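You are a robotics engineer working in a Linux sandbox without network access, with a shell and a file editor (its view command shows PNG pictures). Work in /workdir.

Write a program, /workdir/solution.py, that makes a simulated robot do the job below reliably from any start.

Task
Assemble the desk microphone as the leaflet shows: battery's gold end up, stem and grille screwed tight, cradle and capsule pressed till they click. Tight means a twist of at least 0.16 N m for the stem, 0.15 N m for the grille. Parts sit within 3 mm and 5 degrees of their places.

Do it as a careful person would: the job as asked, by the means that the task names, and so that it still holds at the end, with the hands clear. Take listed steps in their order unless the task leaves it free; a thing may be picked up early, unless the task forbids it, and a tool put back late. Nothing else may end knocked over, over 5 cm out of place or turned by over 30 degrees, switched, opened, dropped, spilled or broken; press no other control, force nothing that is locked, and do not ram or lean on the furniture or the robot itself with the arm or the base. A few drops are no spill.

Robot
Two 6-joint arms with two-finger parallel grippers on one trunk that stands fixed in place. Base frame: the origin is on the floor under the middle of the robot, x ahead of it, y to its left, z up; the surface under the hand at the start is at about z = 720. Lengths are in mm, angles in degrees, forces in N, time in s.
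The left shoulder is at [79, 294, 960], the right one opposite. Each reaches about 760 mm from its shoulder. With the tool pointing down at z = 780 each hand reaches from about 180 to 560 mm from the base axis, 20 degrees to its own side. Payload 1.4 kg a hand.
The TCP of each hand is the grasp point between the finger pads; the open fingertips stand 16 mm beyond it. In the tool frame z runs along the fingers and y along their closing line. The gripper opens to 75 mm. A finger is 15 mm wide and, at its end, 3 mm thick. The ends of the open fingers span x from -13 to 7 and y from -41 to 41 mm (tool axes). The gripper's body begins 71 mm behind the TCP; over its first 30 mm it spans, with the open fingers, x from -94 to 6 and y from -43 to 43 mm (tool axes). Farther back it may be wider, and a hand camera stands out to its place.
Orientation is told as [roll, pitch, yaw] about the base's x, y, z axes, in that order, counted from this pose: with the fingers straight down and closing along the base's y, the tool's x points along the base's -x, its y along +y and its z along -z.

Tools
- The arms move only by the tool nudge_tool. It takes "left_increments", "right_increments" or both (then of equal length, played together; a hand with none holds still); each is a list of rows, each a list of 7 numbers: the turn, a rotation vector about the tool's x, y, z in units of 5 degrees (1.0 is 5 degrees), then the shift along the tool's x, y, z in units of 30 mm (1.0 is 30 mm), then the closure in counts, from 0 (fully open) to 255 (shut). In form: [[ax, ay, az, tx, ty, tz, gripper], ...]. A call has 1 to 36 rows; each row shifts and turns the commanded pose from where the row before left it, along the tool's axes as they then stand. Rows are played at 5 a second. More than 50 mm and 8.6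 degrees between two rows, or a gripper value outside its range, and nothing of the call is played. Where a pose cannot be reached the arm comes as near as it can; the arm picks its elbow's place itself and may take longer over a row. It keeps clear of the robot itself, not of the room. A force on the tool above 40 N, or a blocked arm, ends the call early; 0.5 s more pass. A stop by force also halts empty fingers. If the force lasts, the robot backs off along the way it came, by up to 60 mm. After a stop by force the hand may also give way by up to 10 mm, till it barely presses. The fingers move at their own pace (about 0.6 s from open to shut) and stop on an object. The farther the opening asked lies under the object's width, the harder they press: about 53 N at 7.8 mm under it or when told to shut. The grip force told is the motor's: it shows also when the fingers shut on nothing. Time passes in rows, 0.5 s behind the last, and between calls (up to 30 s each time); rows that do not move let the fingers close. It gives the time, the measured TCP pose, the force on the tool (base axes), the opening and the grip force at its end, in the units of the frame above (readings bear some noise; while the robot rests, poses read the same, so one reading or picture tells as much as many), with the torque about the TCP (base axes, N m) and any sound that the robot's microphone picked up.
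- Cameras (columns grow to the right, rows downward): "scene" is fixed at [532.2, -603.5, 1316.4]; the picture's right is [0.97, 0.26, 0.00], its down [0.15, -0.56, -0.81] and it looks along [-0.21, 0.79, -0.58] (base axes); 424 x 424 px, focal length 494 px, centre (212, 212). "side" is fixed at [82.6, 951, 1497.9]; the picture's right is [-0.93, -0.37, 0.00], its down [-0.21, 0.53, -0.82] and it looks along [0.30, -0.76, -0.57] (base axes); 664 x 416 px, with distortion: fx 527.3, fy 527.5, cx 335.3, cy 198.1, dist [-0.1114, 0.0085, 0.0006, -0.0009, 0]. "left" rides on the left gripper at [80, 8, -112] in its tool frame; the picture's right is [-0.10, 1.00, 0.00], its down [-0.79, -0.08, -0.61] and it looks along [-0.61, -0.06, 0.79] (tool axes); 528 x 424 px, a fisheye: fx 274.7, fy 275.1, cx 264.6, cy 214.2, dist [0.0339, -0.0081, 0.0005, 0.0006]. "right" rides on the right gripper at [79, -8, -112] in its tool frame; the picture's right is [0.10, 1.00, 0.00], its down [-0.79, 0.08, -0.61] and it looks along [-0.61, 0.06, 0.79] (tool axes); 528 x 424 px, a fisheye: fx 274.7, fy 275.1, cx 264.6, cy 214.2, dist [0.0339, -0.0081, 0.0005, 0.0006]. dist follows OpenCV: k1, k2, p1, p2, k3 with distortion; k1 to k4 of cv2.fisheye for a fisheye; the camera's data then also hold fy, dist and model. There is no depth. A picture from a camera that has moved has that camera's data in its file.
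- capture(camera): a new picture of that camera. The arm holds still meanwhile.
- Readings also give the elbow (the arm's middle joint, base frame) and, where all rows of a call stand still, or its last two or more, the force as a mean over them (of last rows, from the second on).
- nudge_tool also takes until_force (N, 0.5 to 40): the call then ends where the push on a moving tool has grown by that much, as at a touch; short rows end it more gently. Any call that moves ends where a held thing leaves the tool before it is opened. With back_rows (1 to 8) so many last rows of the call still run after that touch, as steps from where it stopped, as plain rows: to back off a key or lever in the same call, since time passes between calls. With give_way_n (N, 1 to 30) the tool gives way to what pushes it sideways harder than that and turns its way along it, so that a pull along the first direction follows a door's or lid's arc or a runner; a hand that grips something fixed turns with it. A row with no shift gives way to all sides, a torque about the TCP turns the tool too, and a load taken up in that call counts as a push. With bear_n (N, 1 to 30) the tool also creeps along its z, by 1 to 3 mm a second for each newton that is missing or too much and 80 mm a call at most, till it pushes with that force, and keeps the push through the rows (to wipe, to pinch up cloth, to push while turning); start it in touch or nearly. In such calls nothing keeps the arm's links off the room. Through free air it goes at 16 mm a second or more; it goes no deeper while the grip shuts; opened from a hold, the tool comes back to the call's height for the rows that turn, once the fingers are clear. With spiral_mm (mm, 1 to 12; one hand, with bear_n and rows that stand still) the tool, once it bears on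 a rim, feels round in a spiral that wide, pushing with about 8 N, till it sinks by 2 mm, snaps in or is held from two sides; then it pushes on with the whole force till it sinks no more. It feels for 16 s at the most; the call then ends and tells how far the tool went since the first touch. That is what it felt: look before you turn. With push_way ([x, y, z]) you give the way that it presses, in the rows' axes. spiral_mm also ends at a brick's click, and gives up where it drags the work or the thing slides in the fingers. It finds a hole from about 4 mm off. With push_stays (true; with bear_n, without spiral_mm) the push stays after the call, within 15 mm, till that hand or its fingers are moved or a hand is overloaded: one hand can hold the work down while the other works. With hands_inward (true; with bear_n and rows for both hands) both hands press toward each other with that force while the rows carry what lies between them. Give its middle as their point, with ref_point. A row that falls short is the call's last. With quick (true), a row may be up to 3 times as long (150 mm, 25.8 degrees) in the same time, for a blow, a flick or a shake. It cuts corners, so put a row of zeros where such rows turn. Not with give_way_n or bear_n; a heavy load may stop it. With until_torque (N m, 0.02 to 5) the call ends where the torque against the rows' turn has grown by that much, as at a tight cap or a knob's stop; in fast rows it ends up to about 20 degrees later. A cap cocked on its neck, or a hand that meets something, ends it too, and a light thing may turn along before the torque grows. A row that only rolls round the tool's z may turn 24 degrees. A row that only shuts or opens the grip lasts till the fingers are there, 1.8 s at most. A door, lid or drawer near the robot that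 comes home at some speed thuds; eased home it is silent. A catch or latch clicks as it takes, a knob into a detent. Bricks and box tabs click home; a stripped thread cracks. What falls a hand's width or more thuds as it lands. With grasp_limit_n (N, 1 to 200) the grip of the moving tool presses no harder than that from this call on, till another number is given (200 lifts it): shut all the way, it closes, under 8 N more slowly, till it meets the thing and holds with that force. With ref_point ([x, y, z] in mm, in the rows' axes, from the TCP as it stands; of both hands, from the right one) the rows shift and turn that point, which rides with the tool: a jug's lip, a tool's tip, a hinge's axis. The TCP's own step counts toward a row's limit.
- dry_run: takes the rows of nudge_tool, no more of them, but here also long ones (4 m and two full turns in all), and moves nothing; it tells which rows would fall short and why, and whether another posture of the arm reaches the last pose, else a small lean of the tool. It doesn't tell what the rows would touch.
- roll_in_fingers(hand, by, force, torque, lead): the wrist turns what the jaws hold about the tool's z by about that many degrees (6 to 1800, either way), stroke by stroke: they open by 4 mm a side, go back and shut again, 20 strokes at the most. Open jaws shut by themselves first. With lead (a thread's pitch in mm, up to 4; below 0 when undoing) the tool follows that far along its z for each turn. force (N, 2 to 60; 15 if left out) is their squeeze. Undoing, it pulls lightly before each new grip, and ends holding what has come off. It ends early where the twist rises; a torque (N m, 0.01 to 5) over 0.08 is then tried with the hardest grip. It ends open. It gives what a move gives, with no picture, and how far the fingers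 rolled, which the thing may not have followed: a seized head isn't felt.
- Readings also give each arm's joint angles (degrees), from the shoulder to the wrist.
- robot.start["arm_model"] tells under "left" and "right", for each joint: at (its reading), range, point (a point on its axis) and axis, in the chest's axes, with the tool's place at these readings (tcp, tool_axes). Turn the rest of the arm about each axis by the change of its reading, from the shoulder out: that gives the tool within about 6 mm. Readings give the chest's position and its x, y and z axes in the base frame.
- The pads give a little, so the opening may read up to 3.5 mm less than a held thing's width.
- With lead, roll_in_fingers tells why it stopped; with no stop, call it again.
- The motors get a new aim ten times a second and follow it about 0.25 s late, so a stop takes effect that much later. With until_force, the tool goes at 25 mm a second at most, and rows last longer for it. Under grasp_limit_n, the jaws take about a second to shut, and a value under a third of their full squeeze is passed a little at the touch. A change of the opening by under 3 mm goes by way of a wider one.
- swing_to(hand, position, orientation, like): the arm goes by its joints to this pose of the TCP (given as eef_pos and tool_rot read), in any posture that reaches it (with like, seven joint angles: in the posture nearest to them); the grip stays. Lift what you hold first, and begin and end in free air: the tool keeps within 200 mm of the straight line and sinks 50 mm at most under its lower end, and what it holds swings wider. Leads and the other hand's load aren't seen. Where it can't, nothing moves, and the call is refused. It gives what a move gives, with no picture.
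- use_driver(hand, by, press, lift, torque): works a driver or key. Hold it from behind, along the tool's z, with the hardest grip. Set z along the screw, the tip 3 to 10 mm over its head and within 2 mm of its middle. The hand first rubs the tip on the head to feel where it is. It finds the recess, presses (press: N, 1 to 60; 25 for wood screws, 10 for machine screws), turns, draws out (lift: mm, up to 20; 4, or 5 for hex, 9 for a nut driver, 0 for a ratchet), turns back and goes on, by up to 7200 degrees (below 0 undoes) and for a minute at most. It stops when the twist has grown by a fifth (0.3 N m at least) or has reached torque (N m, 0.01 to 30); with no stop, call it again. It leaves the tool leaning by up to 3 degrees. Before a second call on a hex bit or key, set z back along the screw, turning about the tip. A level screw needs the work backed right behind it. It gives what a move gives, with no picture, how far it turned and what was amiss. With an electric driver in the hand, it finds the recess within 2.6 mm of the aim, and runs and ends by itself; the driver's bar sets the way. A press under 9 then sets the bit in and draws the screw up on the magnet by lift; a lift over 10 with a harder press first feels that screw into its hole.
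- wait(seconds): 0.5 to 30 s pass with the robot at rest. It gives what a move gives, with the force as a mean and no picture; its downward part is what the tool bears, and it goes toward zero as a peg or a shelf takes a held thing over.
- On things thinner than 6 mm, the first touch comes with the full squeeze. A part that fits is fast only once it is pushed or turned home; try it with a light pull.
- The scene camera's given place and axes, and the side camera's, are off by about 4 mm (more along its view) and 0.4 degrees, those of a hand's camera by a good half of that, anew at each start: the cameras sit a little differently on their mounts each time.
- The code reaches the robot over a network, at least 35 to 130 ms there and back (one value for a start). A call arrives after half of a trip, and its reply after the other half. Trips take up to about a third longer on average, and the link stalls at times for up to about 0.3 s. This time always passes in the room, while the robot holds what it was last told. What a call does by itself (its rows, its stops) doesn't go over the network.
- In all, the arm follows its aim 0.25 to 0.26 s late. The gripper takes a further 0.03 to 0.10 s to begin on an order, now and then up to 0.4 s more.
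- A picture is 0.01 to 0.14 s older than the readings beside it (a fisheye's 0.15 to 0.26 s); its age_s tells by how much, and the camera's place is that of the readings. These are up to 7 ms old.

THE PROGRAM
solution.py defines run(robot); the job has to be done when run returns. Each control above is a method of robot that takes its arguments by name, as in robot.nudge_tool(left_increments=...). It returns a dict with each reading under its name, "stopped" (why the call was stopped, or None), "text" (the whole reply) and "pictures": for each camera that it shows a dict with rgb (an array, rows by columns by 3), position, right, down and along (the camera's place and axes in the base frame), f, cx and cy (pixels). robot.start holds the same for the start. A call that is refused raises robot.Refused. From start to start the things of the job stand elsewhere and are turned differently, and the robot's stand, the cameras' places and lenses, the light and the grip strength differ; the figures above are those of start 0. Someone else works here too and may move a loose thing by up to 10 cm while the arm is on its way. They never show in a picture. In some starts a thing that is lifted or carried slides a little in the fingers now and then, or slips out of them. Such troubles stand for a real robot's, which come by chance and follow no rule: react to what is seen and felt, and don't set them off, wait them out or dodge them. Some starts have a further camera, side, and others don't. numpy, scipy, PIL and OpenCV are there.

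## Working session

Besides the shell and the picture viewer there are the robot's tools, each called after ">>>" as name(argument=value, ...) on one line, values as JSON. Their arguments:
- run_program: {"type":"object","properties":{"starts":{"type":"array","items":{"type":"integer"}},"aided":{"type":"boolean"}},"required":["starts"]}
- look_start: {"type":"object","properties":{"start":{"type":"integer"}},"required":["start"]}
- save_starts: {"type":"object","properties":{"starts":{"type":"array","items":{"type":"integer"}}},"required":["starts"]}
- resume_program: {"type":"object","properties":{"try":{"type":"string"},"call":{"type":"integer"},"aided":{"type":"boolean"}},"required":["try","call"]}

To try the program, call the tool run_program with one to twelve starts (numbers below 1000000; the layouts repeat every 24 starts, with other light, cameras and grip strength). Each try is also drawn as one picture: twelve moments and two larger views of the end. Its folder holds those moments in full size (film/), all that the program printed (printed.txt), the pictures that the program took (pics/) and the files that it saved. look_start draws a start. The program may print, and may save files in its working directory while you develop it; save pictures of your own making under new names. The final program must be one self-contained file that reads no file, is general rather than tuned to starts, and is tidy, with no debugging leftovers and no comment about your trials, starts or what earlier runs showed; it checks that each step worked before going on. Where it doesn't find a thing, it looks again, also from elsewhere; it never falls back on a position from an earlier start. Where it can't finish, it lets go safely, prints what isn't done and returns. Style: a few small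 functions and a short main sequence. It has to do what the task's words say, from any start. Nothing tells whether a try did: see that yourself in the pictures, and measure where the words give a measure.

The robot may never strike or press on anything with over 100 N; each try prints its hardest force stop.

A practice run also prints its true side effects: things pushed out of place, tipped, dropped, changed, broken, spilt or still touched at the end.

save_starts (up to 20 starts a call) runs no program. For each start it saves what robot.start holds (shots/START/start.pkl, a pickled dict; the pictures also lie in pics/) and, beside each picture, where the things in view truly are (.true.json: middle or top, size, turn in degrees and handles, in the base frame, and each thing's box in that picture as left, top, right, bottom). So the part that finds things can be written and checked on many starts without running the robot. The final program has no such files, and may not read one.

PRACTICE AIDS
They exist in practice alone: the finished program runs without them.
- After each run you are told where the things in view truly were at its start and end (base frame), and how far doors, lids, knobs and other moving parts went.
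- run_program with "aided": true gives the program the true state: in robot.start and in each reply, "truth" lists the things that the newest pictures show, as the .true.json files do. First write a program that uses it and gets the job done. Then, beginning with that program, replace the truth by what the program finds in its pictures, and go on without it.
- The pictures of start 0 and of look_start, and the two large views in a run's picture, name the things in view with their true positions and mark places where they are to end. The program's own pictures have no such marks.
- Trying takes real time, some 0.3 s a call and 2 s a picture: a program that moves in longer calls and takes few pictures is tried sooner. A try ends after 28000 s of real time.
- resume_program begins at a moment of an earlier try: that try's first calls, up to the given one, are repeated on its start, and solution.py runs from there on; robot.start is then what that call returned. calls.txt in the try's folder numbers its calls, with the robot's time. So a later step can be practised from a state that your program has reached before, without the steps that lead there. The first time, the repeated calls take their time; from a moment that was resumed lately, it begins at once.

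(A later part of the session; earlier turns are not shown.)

```bash
cd /workdir && cat src/d_move.py
```

```text
def beads(start, end, radius):
    """Balls (x, y, z, radius) that cover a rod."""
    count = int(norm(np.subtract(end, start)) / (1.2 * radius)) + 2
    return [[*point, radius] for point in np.linspace(start, end, count)]


def hand_balls(width):
    """Balls that cover the gripper and its camera, in the tool's frame."""
    balls = beads((-44, 0, -100), (-44, 0, -170), 33) + beads((0, 0, -122), (70, 0, -122), 10)
    for y in (-27, 0, 27):
        balls += beads((-77, y, -85), (-11, y, -85), 20)
    for z, front, back, radius in ((13, -6, 3, 2.5), (8, -9, 3, 3), (2, -13, 3, 3.5), (-6, -18, 3, 4),
                                   (-15, -24, 3, 5), (-27, -30, 1, 7), (-41, -38, -1, 10), (-58, -82, -2, 13)):
        for y in np.array((-1, 1)) * (width / 2 + 0.7 * radius):
            balls += beads((front, y, z), (back, y, z), radius)
    return np.array(balls + [[88, y, -122, 17] for y in (-9, 9)])


LINK_BALLS = {2: np.array(beads((0, 0, 30), (245, 0, 60), 34)),
              4: np.array([(64, 0, 0, 40), (35, 0, 0, 36), (-10, 0, 0, 36), (0, 0, 74, 42)], float)}
PLATFORM = Shape([box(-100, 160, -450, 450, 780, 858)]
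                 + [lathe((75, 858), (75, 1000), centre=(60, y)) for y in (-300, 300)], outlined=False)


def stance(point, heading, pitch=0):
    """The tool's pose at a point, with its fingers swung from straight down toward the heading."""
    return frame(point, np.multiply.outer(heading, Z)) @ spin(Y, -np.asarray(pitch)) @ DOWN


class Arm:
    """Moves one arm to true poses, clear of what is known."""

    def __init__(self, side, world):
        self.side, self.world, start = side, world, world.robot.start
        self.kin = Kinematics(side, world.estimate, start)
        self.camera = Body("camera", None, world.estimate)
        self.camera.put(self.kin, inv(self.kin.read) @ camera_pose(start["pictures"][side]), [2.3] * 3 + [0.25] * 3)
        self.hand = [Body("hand", shape, world.estimate) for shape in (FINGERS[-1], FINGERS[1], PALM)]
        self.rest = stance((230, 1.35 * self.kin.mount[1], 985), 0)
        self.aim, self.closure = self.kin.read, 0           # what the motors were last told
        self.sag = np.eye(4)                                # from the reading to the aim, in free air
        self.held, self.grip, self.retreat = None, None, None

    @property
    def pose(self):
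        return self.kin.pose

    @property
    def other(self):
        return next(arm for arm in self.world.arms if arm is not self)

    def tip(self, pose):
        """Where the TCP, or the underside of what is held, is at a pose of the tool."""
        return (pose @ self.held.local if self.held else pose)[:3, 3]

    def take(self, reading):
        self.kin.take(reading)
        self.width, self.force = reading[f"{self.side}_width"], np.array(reading[f"{self.side}_force"])
        for body, side in zip(self.hand, (-1, 1, 0)):
            body.put(self.kin, frame(side * self.width / 2 * Y), [0, 0.3 * abs(side), 0, 0, 0, 0])

    def balls(self, poses, width, load=None):
        """Centres and radii of balls that cover the arm and its load at these poses."""
        frames = self.kin.base @ joint_frames(self.kin.solve(poses))
        groups = [(6, hand_balls(width)), *LINK_BALLS.items()]
        if load:
            groups.append((6, np.pad(carry(load.local, load.shape.edges[::9, :3]), ((0, 0), (0, 1)))))
        centres = [carry(frames[..., link, :, :], balls[:, :3]) for link, balls in groups]
        return np.concatenate(centres, -2), np.concatenate([balls[:, 3] for _, balls in groups])

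    def gaps(self, poses, width, ignored=(), beside=None):
        """Each ball's distance from the nearest obstacle; the other arm may be imagined elsewhere."""
        centres, radii = self.balls(poses, width, None if self.held in ignored else self.held)
        gaps = self.world.clearance(centres, [self.held, *ignored])
        theirs, sizes = self.other.balls(*beside or (self.other.pose, self.other.width))
        near = ((centres > theirs.min(0) - 110) & (centres < theirs.max(0) + 110)).all(-1)
        berth = 12 if self.other.held else 0
        gaps[near] = np.minimum(gaps[near], (cdist(centres[near], theirs) - sizes).min(1) - berth)
        return gaps - radii

    def room(self, poses, width, ignored=(), beside=None):
        """How well the arm fits at these poses: 0 is touching or out of reach, 1 is ample."""
        room = (self.kin.slack(poses) / 16).clip(0, 1)
        reached = room > 0
        if reached.any():
            gaps = self.gaps(poses[reached], width, ignored, beside)
            ample, hand = np.full(gaps.shape[-1], 30.0), hand_balls(width)
            ample[:len(hand)] = np.interp(-hand[:, 2], (-13, 60, 120), (6, 20, 30))
            centres, radii = self.balls(poses[reached], width)
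            tidy = np.interp((self.world.clutter_gaps(centres) - radii).min(-1), (0, 12), (0.5, 1))
            room[reached] = np.minimum(room[reached], (gaps / ample).min(-1)) * tidy
        return room

    def rows(self, aims):
        steps = inv([self.aim, *aims[:-1]]) @ aims
        rows = [[*turn_of(step) / 5, *step[:3, 3] / 30, self.closure] for step in steps]
        return {f"{self.side}_increments": np.array(rows).tolist()}

    def allowed(self, poses):
        """Whether the robot's own check lets the arm through these poses."""
        aims = self.kin.readings_at(poses[::-(len(poses) // 36 + 1)][::-1])
        return "every row is in reach" in self.world.robot.dry_run(**self.rows(aims))["text"]

    def play(self, aims, shift=45, turn=8, **options):
        """Goes through poses as they read. Returns whether a stop on torque ended that."""
        aims = np.vstack([straight(*ends, shift, turn) for ends in itertools.pairwise([self.aim, *aims])])
        for first in range(0, len(aims), 36):
            reply = self.world.robot.nudge_tool(**self.rows(aims[first:first + 36]), **options)
            self.world.take(reply)
            anew = reply["stopped"] or "now the measured" in reply["text"]
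            self.aim = self.kin.read if anew else aims[:first + 36][-1]
            if "out of reach" in reply["text"] and not anew:
                self.aim = self.sag @ self.kin.read
                raise Trouble(f"the {self.side} arm is kept from going there")
            if reply["stopped"] and "torque grew" not in reply["stopped"]:
                raise Trouble(reply["stopped"])
            if reply["stopped"]:
                return True
        return False

    def aims_for(self, poses):
        if self.kin.slack(poses).min() < min(self.kin.slack(self.pose), 0) - 2.5:
            raise Trouble(f"the {self.side} arm can't reach that far")
        return self.kin.readings_at(poses)

    def follow(self, poses, *pace):
        """Goes through true poses in free air."""
        droop = (self.tip(self.sag @ self.kin.read) - self.tip(self.kin.read))[2]
        self.play(raised(self.aims_for(poses), np.clip(droop, 0, 15) * bool(self.held)), *pace)
        if (apart(self.aim, self.kin.read) > (28, 8)).any():
            self.relax()
            raise Trouble(f"the {self.side} arm has fallen short")
        self.sag = self.aim @ inv(self.kin.read)

    def creep(self, goal, way, pace=12, push=6, near=0.8, done=lambda: False):
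        """Nears the goal along a way, mending its course step by step, till it is there or is
        held back with so many newtons."""
        mendings = 3
        for _ in range(40):
            miss = self.tip(goal) - self.tip(self.pose)
            left, lag = miss @ way, (self.tip(self.aim) - self.tip(self.sag @ self.kin.read)) @ way
            resistance = min(-self.force @ way, lag)
            mendings, aside = mendings - (left < near), norm(miss - left * way)
            there = left < near and (aside < near or mendings < 0)
            if there or resistance > (push if aside < 6 else 6) or lag > 6 + 4 * push or done():
                break
            step = min(np.clip(0.45 * left, 3, pace) + np.clip(0.4 * resistance - 1, 0, 4), max(left, 1.5))
            bent = self.kin.bend(self.tip(self.pose), max(resistance, 0) * way) @ self.sag
            target = bent @ self.aims_for(frame(-left * way) @ goal)
            drift = 0.8 * (self.tip(self.aim) - self.tip(bent @ self.kin.read))
            ahead = (self.tip(self.aim) - self.tip(target)) @ way + step * (left >= near)
            self.play([frame(ahead * way + (drift - drift @ way * way).clip(-3, 3)) @ target], 12, 4)

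    def relax(self):
        """Stops pushing."""
        if apart(self.aim, self.kin.read)[0] > 4:
            self.play([self.kin.read], 10, 4)

    def leg(self, start, end, pace):
        """Poses on the joints' straight way from start to end, setting off and arriving gently."""
        start, end = self.kin.solve(start), self.kin.solve(end)
        poses = joint_frames(np.linspace(start, end, 6))[:, 6]
        stretch = abs(np.log(max(start[2] - STRAIGHT, 10) / max(end[2] - STRAIGHT, 10)))
        count = int(max(*7.9 * apart(poses[:-1], poses[1:]) * (1, 6) / pace, 18 * stretch)) + 2
        shares = np.sin(np.arange(1, count + 1) * np.pi / 2 / count) ** 2
        return self.kin.base @ joint_frames(start + np.outer(shares, end - start))[:, 6]

    def ways_to(self, goal, margin, detours):
        """Yields short ways to the goal, as poses, that keep a margin from everything."""
        ends = np.array([self.pose, goal])
        places, leasts = self.balls(ends, self.width, self.held)[0], self.gaps(ends, self.width)

        def clear(start, end):
            poses = self.leg(start, end, 22)
            gone = norm(self.balls(poses, self.width, self.held)[0][:, None] - places)
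            needed = np.minimum(leasts.min(1)[:, None] - 2 + 0.01 * margin * gone, margin).min(1)
            return (self.gaps(poses, self.width) > needed).all()

        def near(end):
            inward = (self.kin.mount - end[:3, 3]) * (1, 1, 0)
            shifts = RANDOM.uniform((-0.05, 0), (0.4, 260), (detours, 2)) @ np.array([inward, Z])
            shifts += RANDOM.normal(0, 0.15, (detours, 3)) * norm(shifts)[:, None]
            poses = frame(shifts) @ end @ frame(np.outer(RANDOM.uniform(-40, 0, detours), Z))
            poses = poses @ spin(Y, RANDOM.normal(0, 0.08, detours) * norm(shifts))
            return [end] + [via for via in poses[self.kin.slack(poses) > 4] if clear(end, via)]

        ways = np.array([(ends[0], *vias, goal) for vias in itertools.product(near(ends[0]), near(goal))])
        lengths = norm(np.diff(self.kin.solve(ways), axis=1) * (4, 4, 3, 2, 2, 1)).sum(1)
        ways = list(ways[lengths.argsort()])
        for way in ways[:40] + ways[40::len(ways) // 150 + 1]:
            if clear(*way[1:3]):
                yield np.vstack([self.leg(a, b, 36) for a, b in itertools.pairwise(way) if (a != b).any()])

    def travel(self, goal):
        """Goes to a pose by a way that keeps clear of everything."""
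        if (apart(self.pose, goal) < (10, 4)).all():
            return
        for margin, detours in ((25, 1), (25, 25), (18, 60), (8, 120)):
            for way in itertools.islice(self.ways_to(goal, margin, detours), 4):
                if self.allowed(way):
                    return self.follow(way)
        if goal is self.rest or apart(self.pose, self.rest)[0] < 30:
            raise Trouble(f"the {self.side} arm has no clear way")
        self.travel(self.rest)
        self.travel(goal)

    def set_grip(self, width, **options):
        self.closure = float(np.clip(255 * (1 - width / 75), 0, 255))
        self.play([self.aim], **options)
        if 0 < width < self.width - 8:
            self.set_grip(75)
            raise Trouble("something is between the fingers")
```

```bash
cd /workdir && cat src/a_geom.py src/b_vision.py
```

```text
"""Assembles the desk microphone with two light arms and their hand cameras.

Lengths are in mm, angles in degrees, poses are 4x4 matrices in the base frame.
The arms' readings are some degrees off, so every picture is matched against edge models of the
parts, and a Kalman filter estimates the parts' poses and each arm's errors together.
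"""
import functools
import itertools
from collections import namedtuple

import cv2
import numpy as np
from scipy.ndimage import distance_transform_edt
from scipy.spatial import ConvexHull
from scipy.spatial.distance import cdist
from scipy.spatial.transform import Rotation

TABLE_Z = 720.0
X, Y, Z = np.eye(3)
RANDOM = np.random.default_rng(0)


class Trouble(Exception):
    """A step did not work."""


# ---------------------------------------------------------------------------------- poses

def frame(shift=(0, 0, 0), turn=(0, 0, 0)):
    """Pose(s) from shift(s) and rotation vector(s)."""
    shift, turn = np.broadcast_arrays(np.asarray(shift, float), np.asarray(turn, float))
    pose = np.zeros(shift.shape[:-1] + (4, 4))
    rotation = Rotation.from_rotvec(np.radians(turn).reshape(-1, 3))
    pose[..., :3, :3] = rotation.as_matrix().reshape(shift.shape + (3,))
    pose[..., :3, 3], pose[..., 3, 3] = shift, 1
    return pose


def spin(axis, angle):
    return frame(turn=np.multiply.outer(angle, axis))


def turn_of(pose):
    return Rotation.from_matrix(pose[..., :3, :3]).as_rotvec(degrees=True)


def carry(pose, points):
    """Points (n, 3) given in the frame of pose(s), in the frame that those are given in."""
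    return points @ np.swapaxes(pose[..., :3, :3], -1, -2) + pose[..., None, :3, 3]


def inv(pose):
    return np.linalg.inv(pose)


def norm(vectors):
    return np.linalg.norm(vectors, axis=-1)


def adjoint(pose):
    """Maps a small shift and turn along a pose's own axes to the same about the base's origin."""
    axes = pose[:3, :3]
    lever = np.radians(np.cross(pose[:3, 3], axes.T).T)
    return np.block([[axes, lever], [np.zeros((3, 3)), axes]])


def apart(one, other):
    """The distance and the angle between two poses."""
    way = inv(one) @ other
    return np.array([norm(way[..., :3, 3]).max(), norm(turn_of(way)).max()])


def straight(start, end, shift, turn):
    """Poses on the straight way from start to end, at most such a shift and turn apart."""
    shares = np.linspace(0, 1, int(max(apart(start, end) / (shift, turn))) + 2)[1:, None]
    poses = start @ frame(turn=shares * turn_of(inv(start) @ end))
    poses[:, :3, 3] += shares * (end[:3, 3] - start[:3, 3])
    return poses


def raised(pose, height):
    return frame(np.multiply.outer(height, Z)) @ pose


# --------------------------------------------------------------------------------- shapes

def ring(radius, z, centre=(0, 0), count=32):
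    angles = np.linspace(0, 2 * np.pi, count, endpoint=False)
    return np.c_[radius * np.cos(angles) + centre[0], radius * np.sin(angles) + centre[1],
                 np.full(count, z)]


def lathe(*profile, centre=(0, 0)):
    return np.vstack([ring(radius, z, centre) for radius, z in profile])


def oblong(x0, x1, y0, y1, z, corner=0.0):
    """A level rectangle with rounded corners."""
    arc = ring(corner, z, count=16) if corner else np.tile([0.0, 0, z], (16, 1))
    centres = [(x1 - corner, y1 - corner), (x0 + corner, y1 - corner),
               (x0 + corner, y0 + corner), (x1 - corner, y0 + corner)]
    return np.array([arc[(4 * k + j) % 16] + [*centres[k], 0] for k in range(4) for j in range(5)])


def box(x0, x1, y0, y1, z0, z1):
    return np.array(list(itertools.product((x0, x1), (y0, y1), (z0, z1))), float)


def along(start, end, spacing):
    """Rows of (point, direction) along a line."""
    length, count = norm(end - start), max(1, round(norm((end - start) / spacing)))
    return [[*(start + (end - start) * (k + 0.5) / count), *((end - start) / length)]
            for k in range(count) if length > 0.1]


class Shape:
    """Convex solids, and closed lines on them that show as edges."""

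    def __init__(self, solids, lines=(), sunk=(), spacing=3.0, outlined=True):
        self.solids = [np.array(solid, float) for solid in solids]
        self.planes, edges = [], []
        for solid in self.solids:
            hull = ConvexHull(solid)
            self.planes.append(np.unique(hull.equations.round(3), axis=0))
            for face, k in itertools.product(range(len(hull.simplices) * outlined), range(3)):
                other = hull.neighbors[face, k]
                sides = hull.equations[[face, other], :3]
                if other > face and sides[0] @ sides[1] < 0.9999:
                    ends = solid[np.delete(hull.simplices[face], k)]
                    edges += [[*row, *sides.ravel(), 1.5] for row in along(*ends, spacing)]
        for depth, group in ((1.5, lines), (10, sunk)):
            for line in map(np.array, group):
                for ends in zip(line, np.roll(line, -1, axis=0)[:len(line) - (len(line) == 2)]):
                    edges += [[*row, *Z, *-Z, depth] for row in along(*ends, spacing)]
        self.edges = np.array(edges).reshape(-1, 13)
        self.height = max(solid[:, 2].max() for solid in self.solids)

    def edges_from(self, eye):
        """Points, directions and depths below the surface of the lines and the outline."""
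        view = eye - self.edges[:, :3]
        one, other = ((view * self.edges[:, k:k + 3]).sum(1) for k in (6, 9))
        edges = self.edges[one * other < 0]
        return edges[:, :3], edges[:, 3:6], edges[:, 12]

    def hides(self, points, eye, depths, grown):
        """Whether the solids, grown by so much, stand between the eye and the points."""
        view = eye - points
        starts = points + view * (depths / norm(view))[:, None]
        hidden = np.zeros(len(points), bool)
        for planes in self.planes:
            rate = view @ planes[:, :3].T + 1e-9
            crossing = (grown - planes[:, 3] - starts @ planes[:, :3].T) / rate
            enter = np.where(rate < 0, crossing, 0).max(1).clip(0)
            hidden |= enter < np.where(rate > 0, crossing, 1).min(1).clip(None, 1)
        return hidden

    def distance(self, points):
        """A lower bound on the points' distance from the solids."""
        result = np.full(points.shape[:-1], np.inf)
        for solid, planes in zip(self.solids, self.planes):
            gap = norm(np.maximum(0, np.maximum(solid.min(0) - points, points - solid.max(0))))
            near = gap < 75
            faces = (points[near] @ planes[:, :3].T + planes[:, 3]).max(-1)
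            gap[near] = np.where(faces > 0, np.maximum(faces, gap[near]), faces)
            result = np.minimum(result, gap)
        return result


def finger(side):
    """A finger in the tool's frame, with its pad in the plane y = 0."""
    tip = [(-8, 0, 15.4), (5.3, 0, 15.4), (5.4, 2.1, 15.4), (-8, 2.1, 15.4)]
    waist = [(-29, 0, -16.7), (7.6, 0, -16.7), (7.6, 6.1, -16.7), (-29, 6.1, -16.7)]
    root = [(-52, 0, -50), (7.9, 0, -50), (7.9, 19.8, -50), (-52, 19.8, -50)]
    lines = [[(-7.7, 0, 13.9), (-39.4, 0, -32)], [(5.44, 2.2, 14.24), (7.61, 6.12, -16.7)],
             [(7.61, 6.12, -16.7), (7.88, 19.79, -49.9)], [(-5.9, 0.23, 15), (-0.9, 0.35, 15.36)]]
    solids = [tip + waist, waist + root, box(-94, 11, 0, 23, -72, -50)]
    return Shape([np.array(solid) * (1, side, 1) for solid in solids],
                 [np.array(line) * (1, side, 1) for line in lines], outlined=False)


STUD, SOCKET, PLATE = 11.5, -46.5, 17.5       # on the foot: two places along its y, and its top
SHEET = np.array([(-210.4, -60.3, 4.7), (210.4, -60.3, 4.7), (210.4, 17.2, 295), (-210.4, 17.2, 295)])
DISC = [carry(frame((0, 0, 146), (90, 0, 0)), ring(30, z)) for z in (-3.8, 3.8)]
SHAPES = {
    "foot": Shape([np.vstack([oblong(-w, w, -w - 11.6, w + 11.6, z, 12)
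                              for w, z in ((51, 0), (52, 1.5), (52, 15.8), (50.5, PLATE))]),
                   lathe((4.8, PLATE), (4.8, 29), (4, 30), centre=(0, STUD))],
                  [oblong(-6.6, 6.6, SOCKET - 4.6, SOCKET + 4.6, PLATE)], spacing=5),
    "stem": Shape([lathe((13, 0), (13, 35.3), (12.4, 36)), lathe((5.9, 36), (5.9, 46.8), (4.8, 48))],
                  [ring(12.5, 36), ring(4.8, 48, count=12)]),
    "cradle": Shape([lathe((12, 0), (12, 12)), lathe((26.7, 12), (26.7, 40.7))], [ring(22.1, 41), ring(26.7, 40.7)]),
    "body": Shape([lathe((20, 0), (20.9, 1.3), (20.9, 59), (19.5, 61)), lathe((18.5, 61), (18.5, 70.9))],
                  [ring(13.65, 70.8), ring(18.4, 70.9)], sunk=[ring(7.5, 64, count=16)]),
    "battery": Shape([lathe((6.9, 0.4), (6.9, 48.7))], [ring(6.75, 48.7, count=16), ring(6.95, 33.6, count=16)]),
    "capsule": Shape([lathe((12.9, 0), (12.9, 30), (11, 32))], [ring(10.5, 32.1)]),
    "sleeve": Shape([lathe((17.4, 0), (17.4, 29.2), (15, 32))], [ring(17.4, 29.2)]),
    "grille": Shape([lathe((22, 0), (22, 43.4), (19, 47))], [ring(19, 47), ring(21.9, 43.4)]),
    "shield": Shape([box(-6, 6, -4, 4, 1.3, 14), box(-7, 7, -5, 5, 14, 29.5), lathe((3.5, 29.5), (3.5, 117)),
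                     np.vstack(DISC)], [oblong(-7, 7, -5, 5, 29.5)], spacing=(3, 3, 2)),
    "holder": Shape([np.vstack([oblong(-86, 38, -18, 18, z, 4) for z in (0, 16.2)])],
                    [oblong(-86, 38, -18, 18, 16.2, 4), ring(7.5, 16.2, (-66, 0), 16)], spacing=6),
    "leaflet": Shape([np.vstack([SHEET, oblong(-210, 210, -60, 60, 0)])], [SHEET], spacing=12,
                     outlined=False),
}
FINGERS = {side: finger(side) for side in (-1, 1)}
PALM = Shape([box(-94, 8, -45, 45, -101, -58)], outlined=False)


# ------------------------------------------------------------------------------- pictures

MATERIALS = {                                 # logs of brightness, redness and blueness; their spreads
    "table": (-0.15, -0.01, 0, 0.5, 0.035, 0.03), "mirror": (-0.5, -0.02, 0, 0.35, 0.04, 0.03),
    "steel": (-0.1, 0.13, 0.075, 0.45, 0.03, 0.035), "white": (0.25, 0.13, 0.06, 0.25, 0.04, 0.04),
    "dark": (-1.3, 0.14, 0.11, 0.7, 0.04, 0.04), "black": (-2.3, 0.13, 0.1, 0.4, 0.1, 0.07),
    "cord": (-1.7, 0.4, 0.02, 0.4, 0.2, 0.05), "blue": (-1.4, -0.27, 0.62, 0.45, 0.14, 0.2),
    "green": (-0.9, -0.45, -0.38, 0.4, 0.18, 0.15), "gold": (-0.5, 0.22, -0.62, 0.5, 0.08, 0.22),
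    "orange": (-0.6, 0.72, -0.72, 0.7, 0.17, 0.22),
}


class Picture:
    """A hand camera's fisheye picture, prepared for finding edges."""

    def __init__(self, data):
        self.data = data
        self.rgb = cv2.GaussianBlur(data["rgb"].astype(np.float32) / 255, (0, 0), 0.6)
        self.size = np.array(self.rgb.shape[1::-1])
        self.slopes = [cv2.Sobel(self.rgb, cv2.CV_32F, *order, ksize=1) / 2 for order in ((1, 0), (0, 1))]
        gain = 1 / (0.25 + cv2.blur(self.rgb.max(2), (9, 9)))
        ways = ring(1, 0, count=16)[:8, :2].astype(np.float32)
        across = [norm(self.slopes[0] * x + self.slopes[1] * y) * gain for x, y in ways]
        self.bands, self.crests = np.zeros((2, 8, *gain.shape), np.float32)
        for k, way in enumerate(ways):
            clear = np.maximum(across[k] - across[k - 4], 0)
            flanks = [cv2.warpAffine(across[k], np.c_[np.eye(2), step * way], self.size) for step in (-1.5, 1.5)]
            self.bands[k] = cv2.GaussianBlur(clear / (clear + 0.03), (0, 0), 0.7)
            self.crests[k] = cv2.GaussianBlur(clear / (clear + 0.04) * (across[k] >= np.maximum(*flanks)), (0, 0), 0.7)

    def materials(self):
        """How well each pixel's colour, beside the green table's, fits each material (0 to 1)."""
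        red, green, blue = np.moveaxis(np.log(self.rgb + 0.04), -1, 0)
        colours = np.dstack([green, red - green, blue - green])
        plain = colours[(green > -1.7) & (abs(colours[..., 1:]) < 0.35).all(-1)]
        greenness = -plain[:, 1:].mean(1)
        colours -= np.median(plain[greenness > np.percentile(greenness, 95) - 0.04], axis=0)
        return {name: 1 / (1 + (norm((colours - row[:3]) / row[3:]) / 2.5) ** 4) for name, row in MATERIALS.items()}

    def project(self, points):
        """Pixels of points in the camera's frame."""
        data = self.data
        radius = norm(points[..., :2]) + 1e-9
        angle = np.arctan2(radius, points[..., 2])
        scale = angle * np.polyval([*data["dist"][::-1], 1], np.minimum(angle, 1.4) ** 2) / radius
        return points[..., :2] * scale[..., None] * (data["f"], data["fy"]) + (data["cx"] - 0.5, data["cy"] - 0.5)

    def shows(self, pixels):
        offset = np.abs(pixels - self.size / 2)
        return (offset < self.size / 2 - 4).all(-1) & (norm(offset) < 0.55 * self.size[0])

    def index(self, pixels):
        return tuple(np.moveaxis(np.rint(pixels).clip(0, self.size - 1).astype(int), -1, 0)[::-1])

    def edge_score(self, pixels, normals, sharp):
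        """How clearly the picture has an edge across each normal (0 to 1), near the pixel or right on it."""
        bins = np.rint(np.arctan2(normals[..., 1], normals[..., 0]) * 8 / np.pi).astype(int) % 8
        return (self.crests if sharp else self.bands)[(bins, *self.index(pixels))]

    def nearest_edges(self, pixels, normals, reach):
        """How far along each normal the best edge lies, and how much to trust it."""
        steps = np.arange(-reach - 1, reach + 1.1, 0.5)
        probes = (pixels[:, None] + steps[:, None] * normals[:, None]).astype(np.float32)
        dx, dy = (cv2.remap(slope, probes, None, cv2.INTER_LINEAR) for slope in self.slopes)
        nx, ny = normals.T[..., None, None]
        across, lengthwise = norm(dx * nx + dy * ny), norm(dy * nx - dx * ny)
        mid = across[:, 2:-2]
        peak = (mid >= across[:, 1:-3]) & (mid > across[:, 3:-1]) & (mid > 1.5 * lengthwise[:, 2:-2])
        best = (peak * np.sqrt(mid) * np.exp(-0.5 * (steps[2:-2] / reach) ** 2)).argmax(1) + 2
        before, top, after = (across[np.arange(len(best)), best + k] for k in (-2, 0, 2))
        offsets = steps[best] + (0.5 * (before - after) / (before - 2 * top + after - 1e-9)).clip(-0.5, 0.5)
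        return offsets, peak.any(1) * ((top - 0.008) / 0.04).clip(0, 1)


# --------------------------------------------------------------------------------- filter

class Filter:
    """The joint covariance of all that is estimated."""

    def __init__(self):
        self.covariance, self.members = np.zeros((0, 0)), []

    def add(self, member, spread):
        count = len(self.covariance)
        self.covariance = np.pad(self.covariance, (0, len(spread)))
        self.members.append(member)
        index = np.arange(count, count + len(spread))
        self.loosen(index, spread)
        return index

    def loosen(self, index, spread, kept=0.0):
        """Keeps a share of these values' errors, and adds new ones."""
        self.covariance[:, index] *= kept
        self.covariance.T[:, index] *= kept
        self.covariance[index, index] += np.square(spread)

    def nudge(self, step):
        for member in self.members:
            member.nudge(step[member.index])

    def gain(self, rows):
        spread = self.covariance @ rows.T
        return np.linalg.solve(rows @ spread + np.eye(len(rows)), spread.T).T


class Body:
    """Something rigid whose pose is estimated, on its parent (None: the room)."""

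    def __init__(self, name, shape, estimate):
        self.name, self.shape, self.estimate = name, shape, estimate
        self.parent, self.local, self.known, self.seen, self.rated, self.tries = None, np.eye(4), False, False, 0, 0
        self.index = estimate.add(self, np.zeros(6))
        self.freedom = np.array([1, 1, 0, 0, 0, name in ("foot", "holder", "leaflet")])

    @property
    def pose(self):
        return self.parent.pose @ self.local if self.parent else self.local

    @property
    def root(self):
        """The body that it rides on in the end, or itself."""
        return self.parent.root if isinstance(self.parent, Body) else self

    def put(self, parent, local, spread):
        self.parent, self.local, self.known, self.seen = parent, local, True, False
        self.estimate.loosen(self.index, spread)

    def lose(self):
        """Takes the body to be somewhere on the table, most likely under where it was."""
        self.put(None, frame((*self.pose[:2, 3], TABLE_Z)), np.zeros(6))
        self.known = False

    def slacken(self, spread):
        """Lets the body have shifted and turned by so much in its parent's frame."""
        root = adjoint(inv(self.local)) * spread
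        self.estimate.covariance[np.ix_(self.index, self.index)] += root @ root.T

    def slacken_own(self, spread):
        """Lets the body have shifted and turned by so much along its own axes."""
        self.estimate.loosen(self.index, spread, 1)

    def nudge(self, step):
        self.local = self.local @ frame(step[:3], step[3:])

    def motion(self):
        """How the body moves with each estimated value."""
        motion = self.parent.motion() if self.parent else np.zeros((6, len(self.estimate.covariance)))
        motion[:, self.index] += adjoint(self.pose)
        return motion


def hidden(points, eye, bodies, depths=1.5):
    """Which points, each allowed to lie so deep under a surface, these bodies hide from an eye's pose."""
    result, depths = np.zeros(len(points), bool), np.broadcast_to(depths, len(points))
    for body in bodies:
        there, left = inv(body.pose), ~result
        result[left] = body.shape.hides(carry(there, points[left]), (there @ eye)[:3, 3], depths[left],
                                        2.0 if body.name == "hand" else -0.6)
    return result


class Sighting:
    """A body's visible edges in one picture."""

    def __init__(self, body, camera, picture, others):
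        self.body, self.camera, self.picture = body, camera, picture
        view = inv(camera.pose) @ body.pose
        points, directions, depths = body.shape.edges_from(inv(view)[:3, 3])
        keep = picture.shows(picture.project(carry(view, points)))
        keep[keep] = ~hidden(carry(body.pose, points[keep]), camera.pose, others, depths[keep])
        self.points, self.directions = points[keep], directions[keep]
        self.share, self.score, self.seen = keep.sum() / max(len(keep), 1), 0.0, False

    def linearise(self):
        """Pixels, edge normals, the pixels' change with the body's pose, and that pose's change
        with each estimated value."""
        view, project = inv(self.camera.pose) @ self.body.pose, self.picture.project
        pixels = project(carry(view, self.points))
        ahead = project(carry(view, self.points + 0.1 * self.directions)) - pixels
        normals = ahead[:, ::-1] * (1, -1) / (norm(ahead)[:, None] + 1e-12)
        steps = 0.01 * np.eye(6)
        change = (project(carry(view @ frame(steps[:, :3], steps[:, 3:]), self.points)) - pixels) / 0.01
        motion = adjoint(inv(self.body.pose)) @ (self.body.motion() - self.camera.motion())
        return pixels, normals, change, motion

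    def search(self, spread=None):
        """Finds the step to the best fitting pose, within a spread or what the estimate allows."""
        if spread is None:
            motion = self.linearise()[3]
            values, vectors = np.linalg.eigh(motion @ self.body.estimate.covariance @ motion.T)
            spread = vectors * np.sqrt(values.clip(0))
        self.step, self.score, self.blur = best_step([self], spread)

    def equations(self, reach, step=np.zeros(6)):
        """Six weighted equations on the estimated values, from the edges near the body's."""
        pixels, normals, change, motion = self.linearise()
        slopes = (change * normals).sum(-1).T
        offsets, trust = self.picture.nearest_edges(pixels + np.tensordot(step, change, 1), normals, reach)
        self.quality = np.mean(trust.clip(0, 0.3) / 0.3 * (abs(offsets) < 0.8))
        weights = trust / (1 + (3 * offsets / reach) ** 2) ** 2
        weights = np.sqrt(weights / (1 + weights.sum() / 30)) / 0.35
        basis, triangle = np.linalg.qr(slopes * weights[:, None])
        return triangle @ motion, basis.T @ (weights * (offsets + slopes @ step))

    def match(self, spread):
        """Searches for the body; the wider the search, the better it has to fit."""
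        self.search(spread)
        rows, misses = self.equations(2, self.step)
        self.seen = self.score > np.interp(self.blur, (2, 8), (0.2, 0.45)) and self.quality > 0.3
        if self.seen and self.blur > 5 and self.body.name in PATCHES and self.body.parent is None:
            fit = self.body.pose @ frame(*np.split(self.step, 2))
            self.seen = likeness(PATCHES[self.body.name], fit, self.camera, self.picture) > 0.55
        return rows, misses


def best_step(sightings, spread, sharp=False):
    """The step of a body, within a spread, that fits its edges best in all these sightings; the sum
    of their scores; and how many pixels wide the search was."""
    views, best, blur, effect = [], np.zeros((1, 6)), 0, np.zeros((6, 6))
    for sighting in sightings:
        pixels, normals, change, _ = sighting.linearise()
        change = np.tensordot(spread.T, change, 1)
        views.append((sighting.picture, pixels, normals, change))
        blur = max(blur, np.sqrt((change ** 2).sum((0, 2)).mean()))
        effect += np.inner(*[(change * normals).sum(-1)] * 2) / len(pixels)
    for shift, count in ((1e3, int(np.clip(40 * blur ** 2, 100, 3000))), (1.5, 300), (0.7, 200), (0.3, 100)):
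        jumps = RANDOM.multivariate_normal(np.zeros(6), inv(effect / shift ** 2 + np.eye(6) / min(shift, 1.6) ** 2), count)
        tries = np.vstack([best, RANDOM.choice(best, count) + jumps])
        scores = np.zeros(len(tries))
        for picture, pixels, normals, change in views:
            scores += picture.edge_score(pixels + np.tensordot(tries, change, 1), normals, sharp).mean(1)
        order = np.argsort(0.003 * (tries ** 2).sum(1) - scores)
        best = tries[order[:count // 150 + 2]]
    return spread @ best[0], scores[order[0]], blur


def absorb(estimate, camera, picture, bodies, others, spread=None):
    """Corrects the estimate by these bodies in a picture. Returns the sightings of those in view."""
    prior, moved, sightings = estimate.covariance.copy(), 0, {}
    for body in bodies * 2:
        if body in sightings and (sightings[body].seen or sightings[body].blur < 3):
            continue
        sighting = Sighting(body, camera, picture, [other for other in others if not other.name == body.name == "hand"])
        if len(sighting.points) < 14:
            continue
        sightings[body] = sighting
        rows, misses = sighting.match(spread)
        if sighting.seen:
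            body.seen = sighting.quality
            gain = estimate.gain(rows)
            estimate.nudge(gain @ misses)
            estimate.covariance -= gain @ rows @ estimate.covariance
            moved = moved + gain @ misses
    seen = [sighting for sighting in sightings.values() if sighting.seen]
    if seen:
        estimate.covariance = prior
        for reach in (2.5, 2, 1.5, 1.5):
            rows, misses = map(np.concatenate, zip(*(sighting.equations(reach) for sighting in seen)))
            gain = estimate.gain(rows)
            step = gain @ (misses + rows @ moved) - moved
            estimate.nudge(step)
            moved = moved + step
        posterior = prior - gain @ rows @ prior
        estimate.covariance = (posterior + posterior.T) / 2
    return sightings
```

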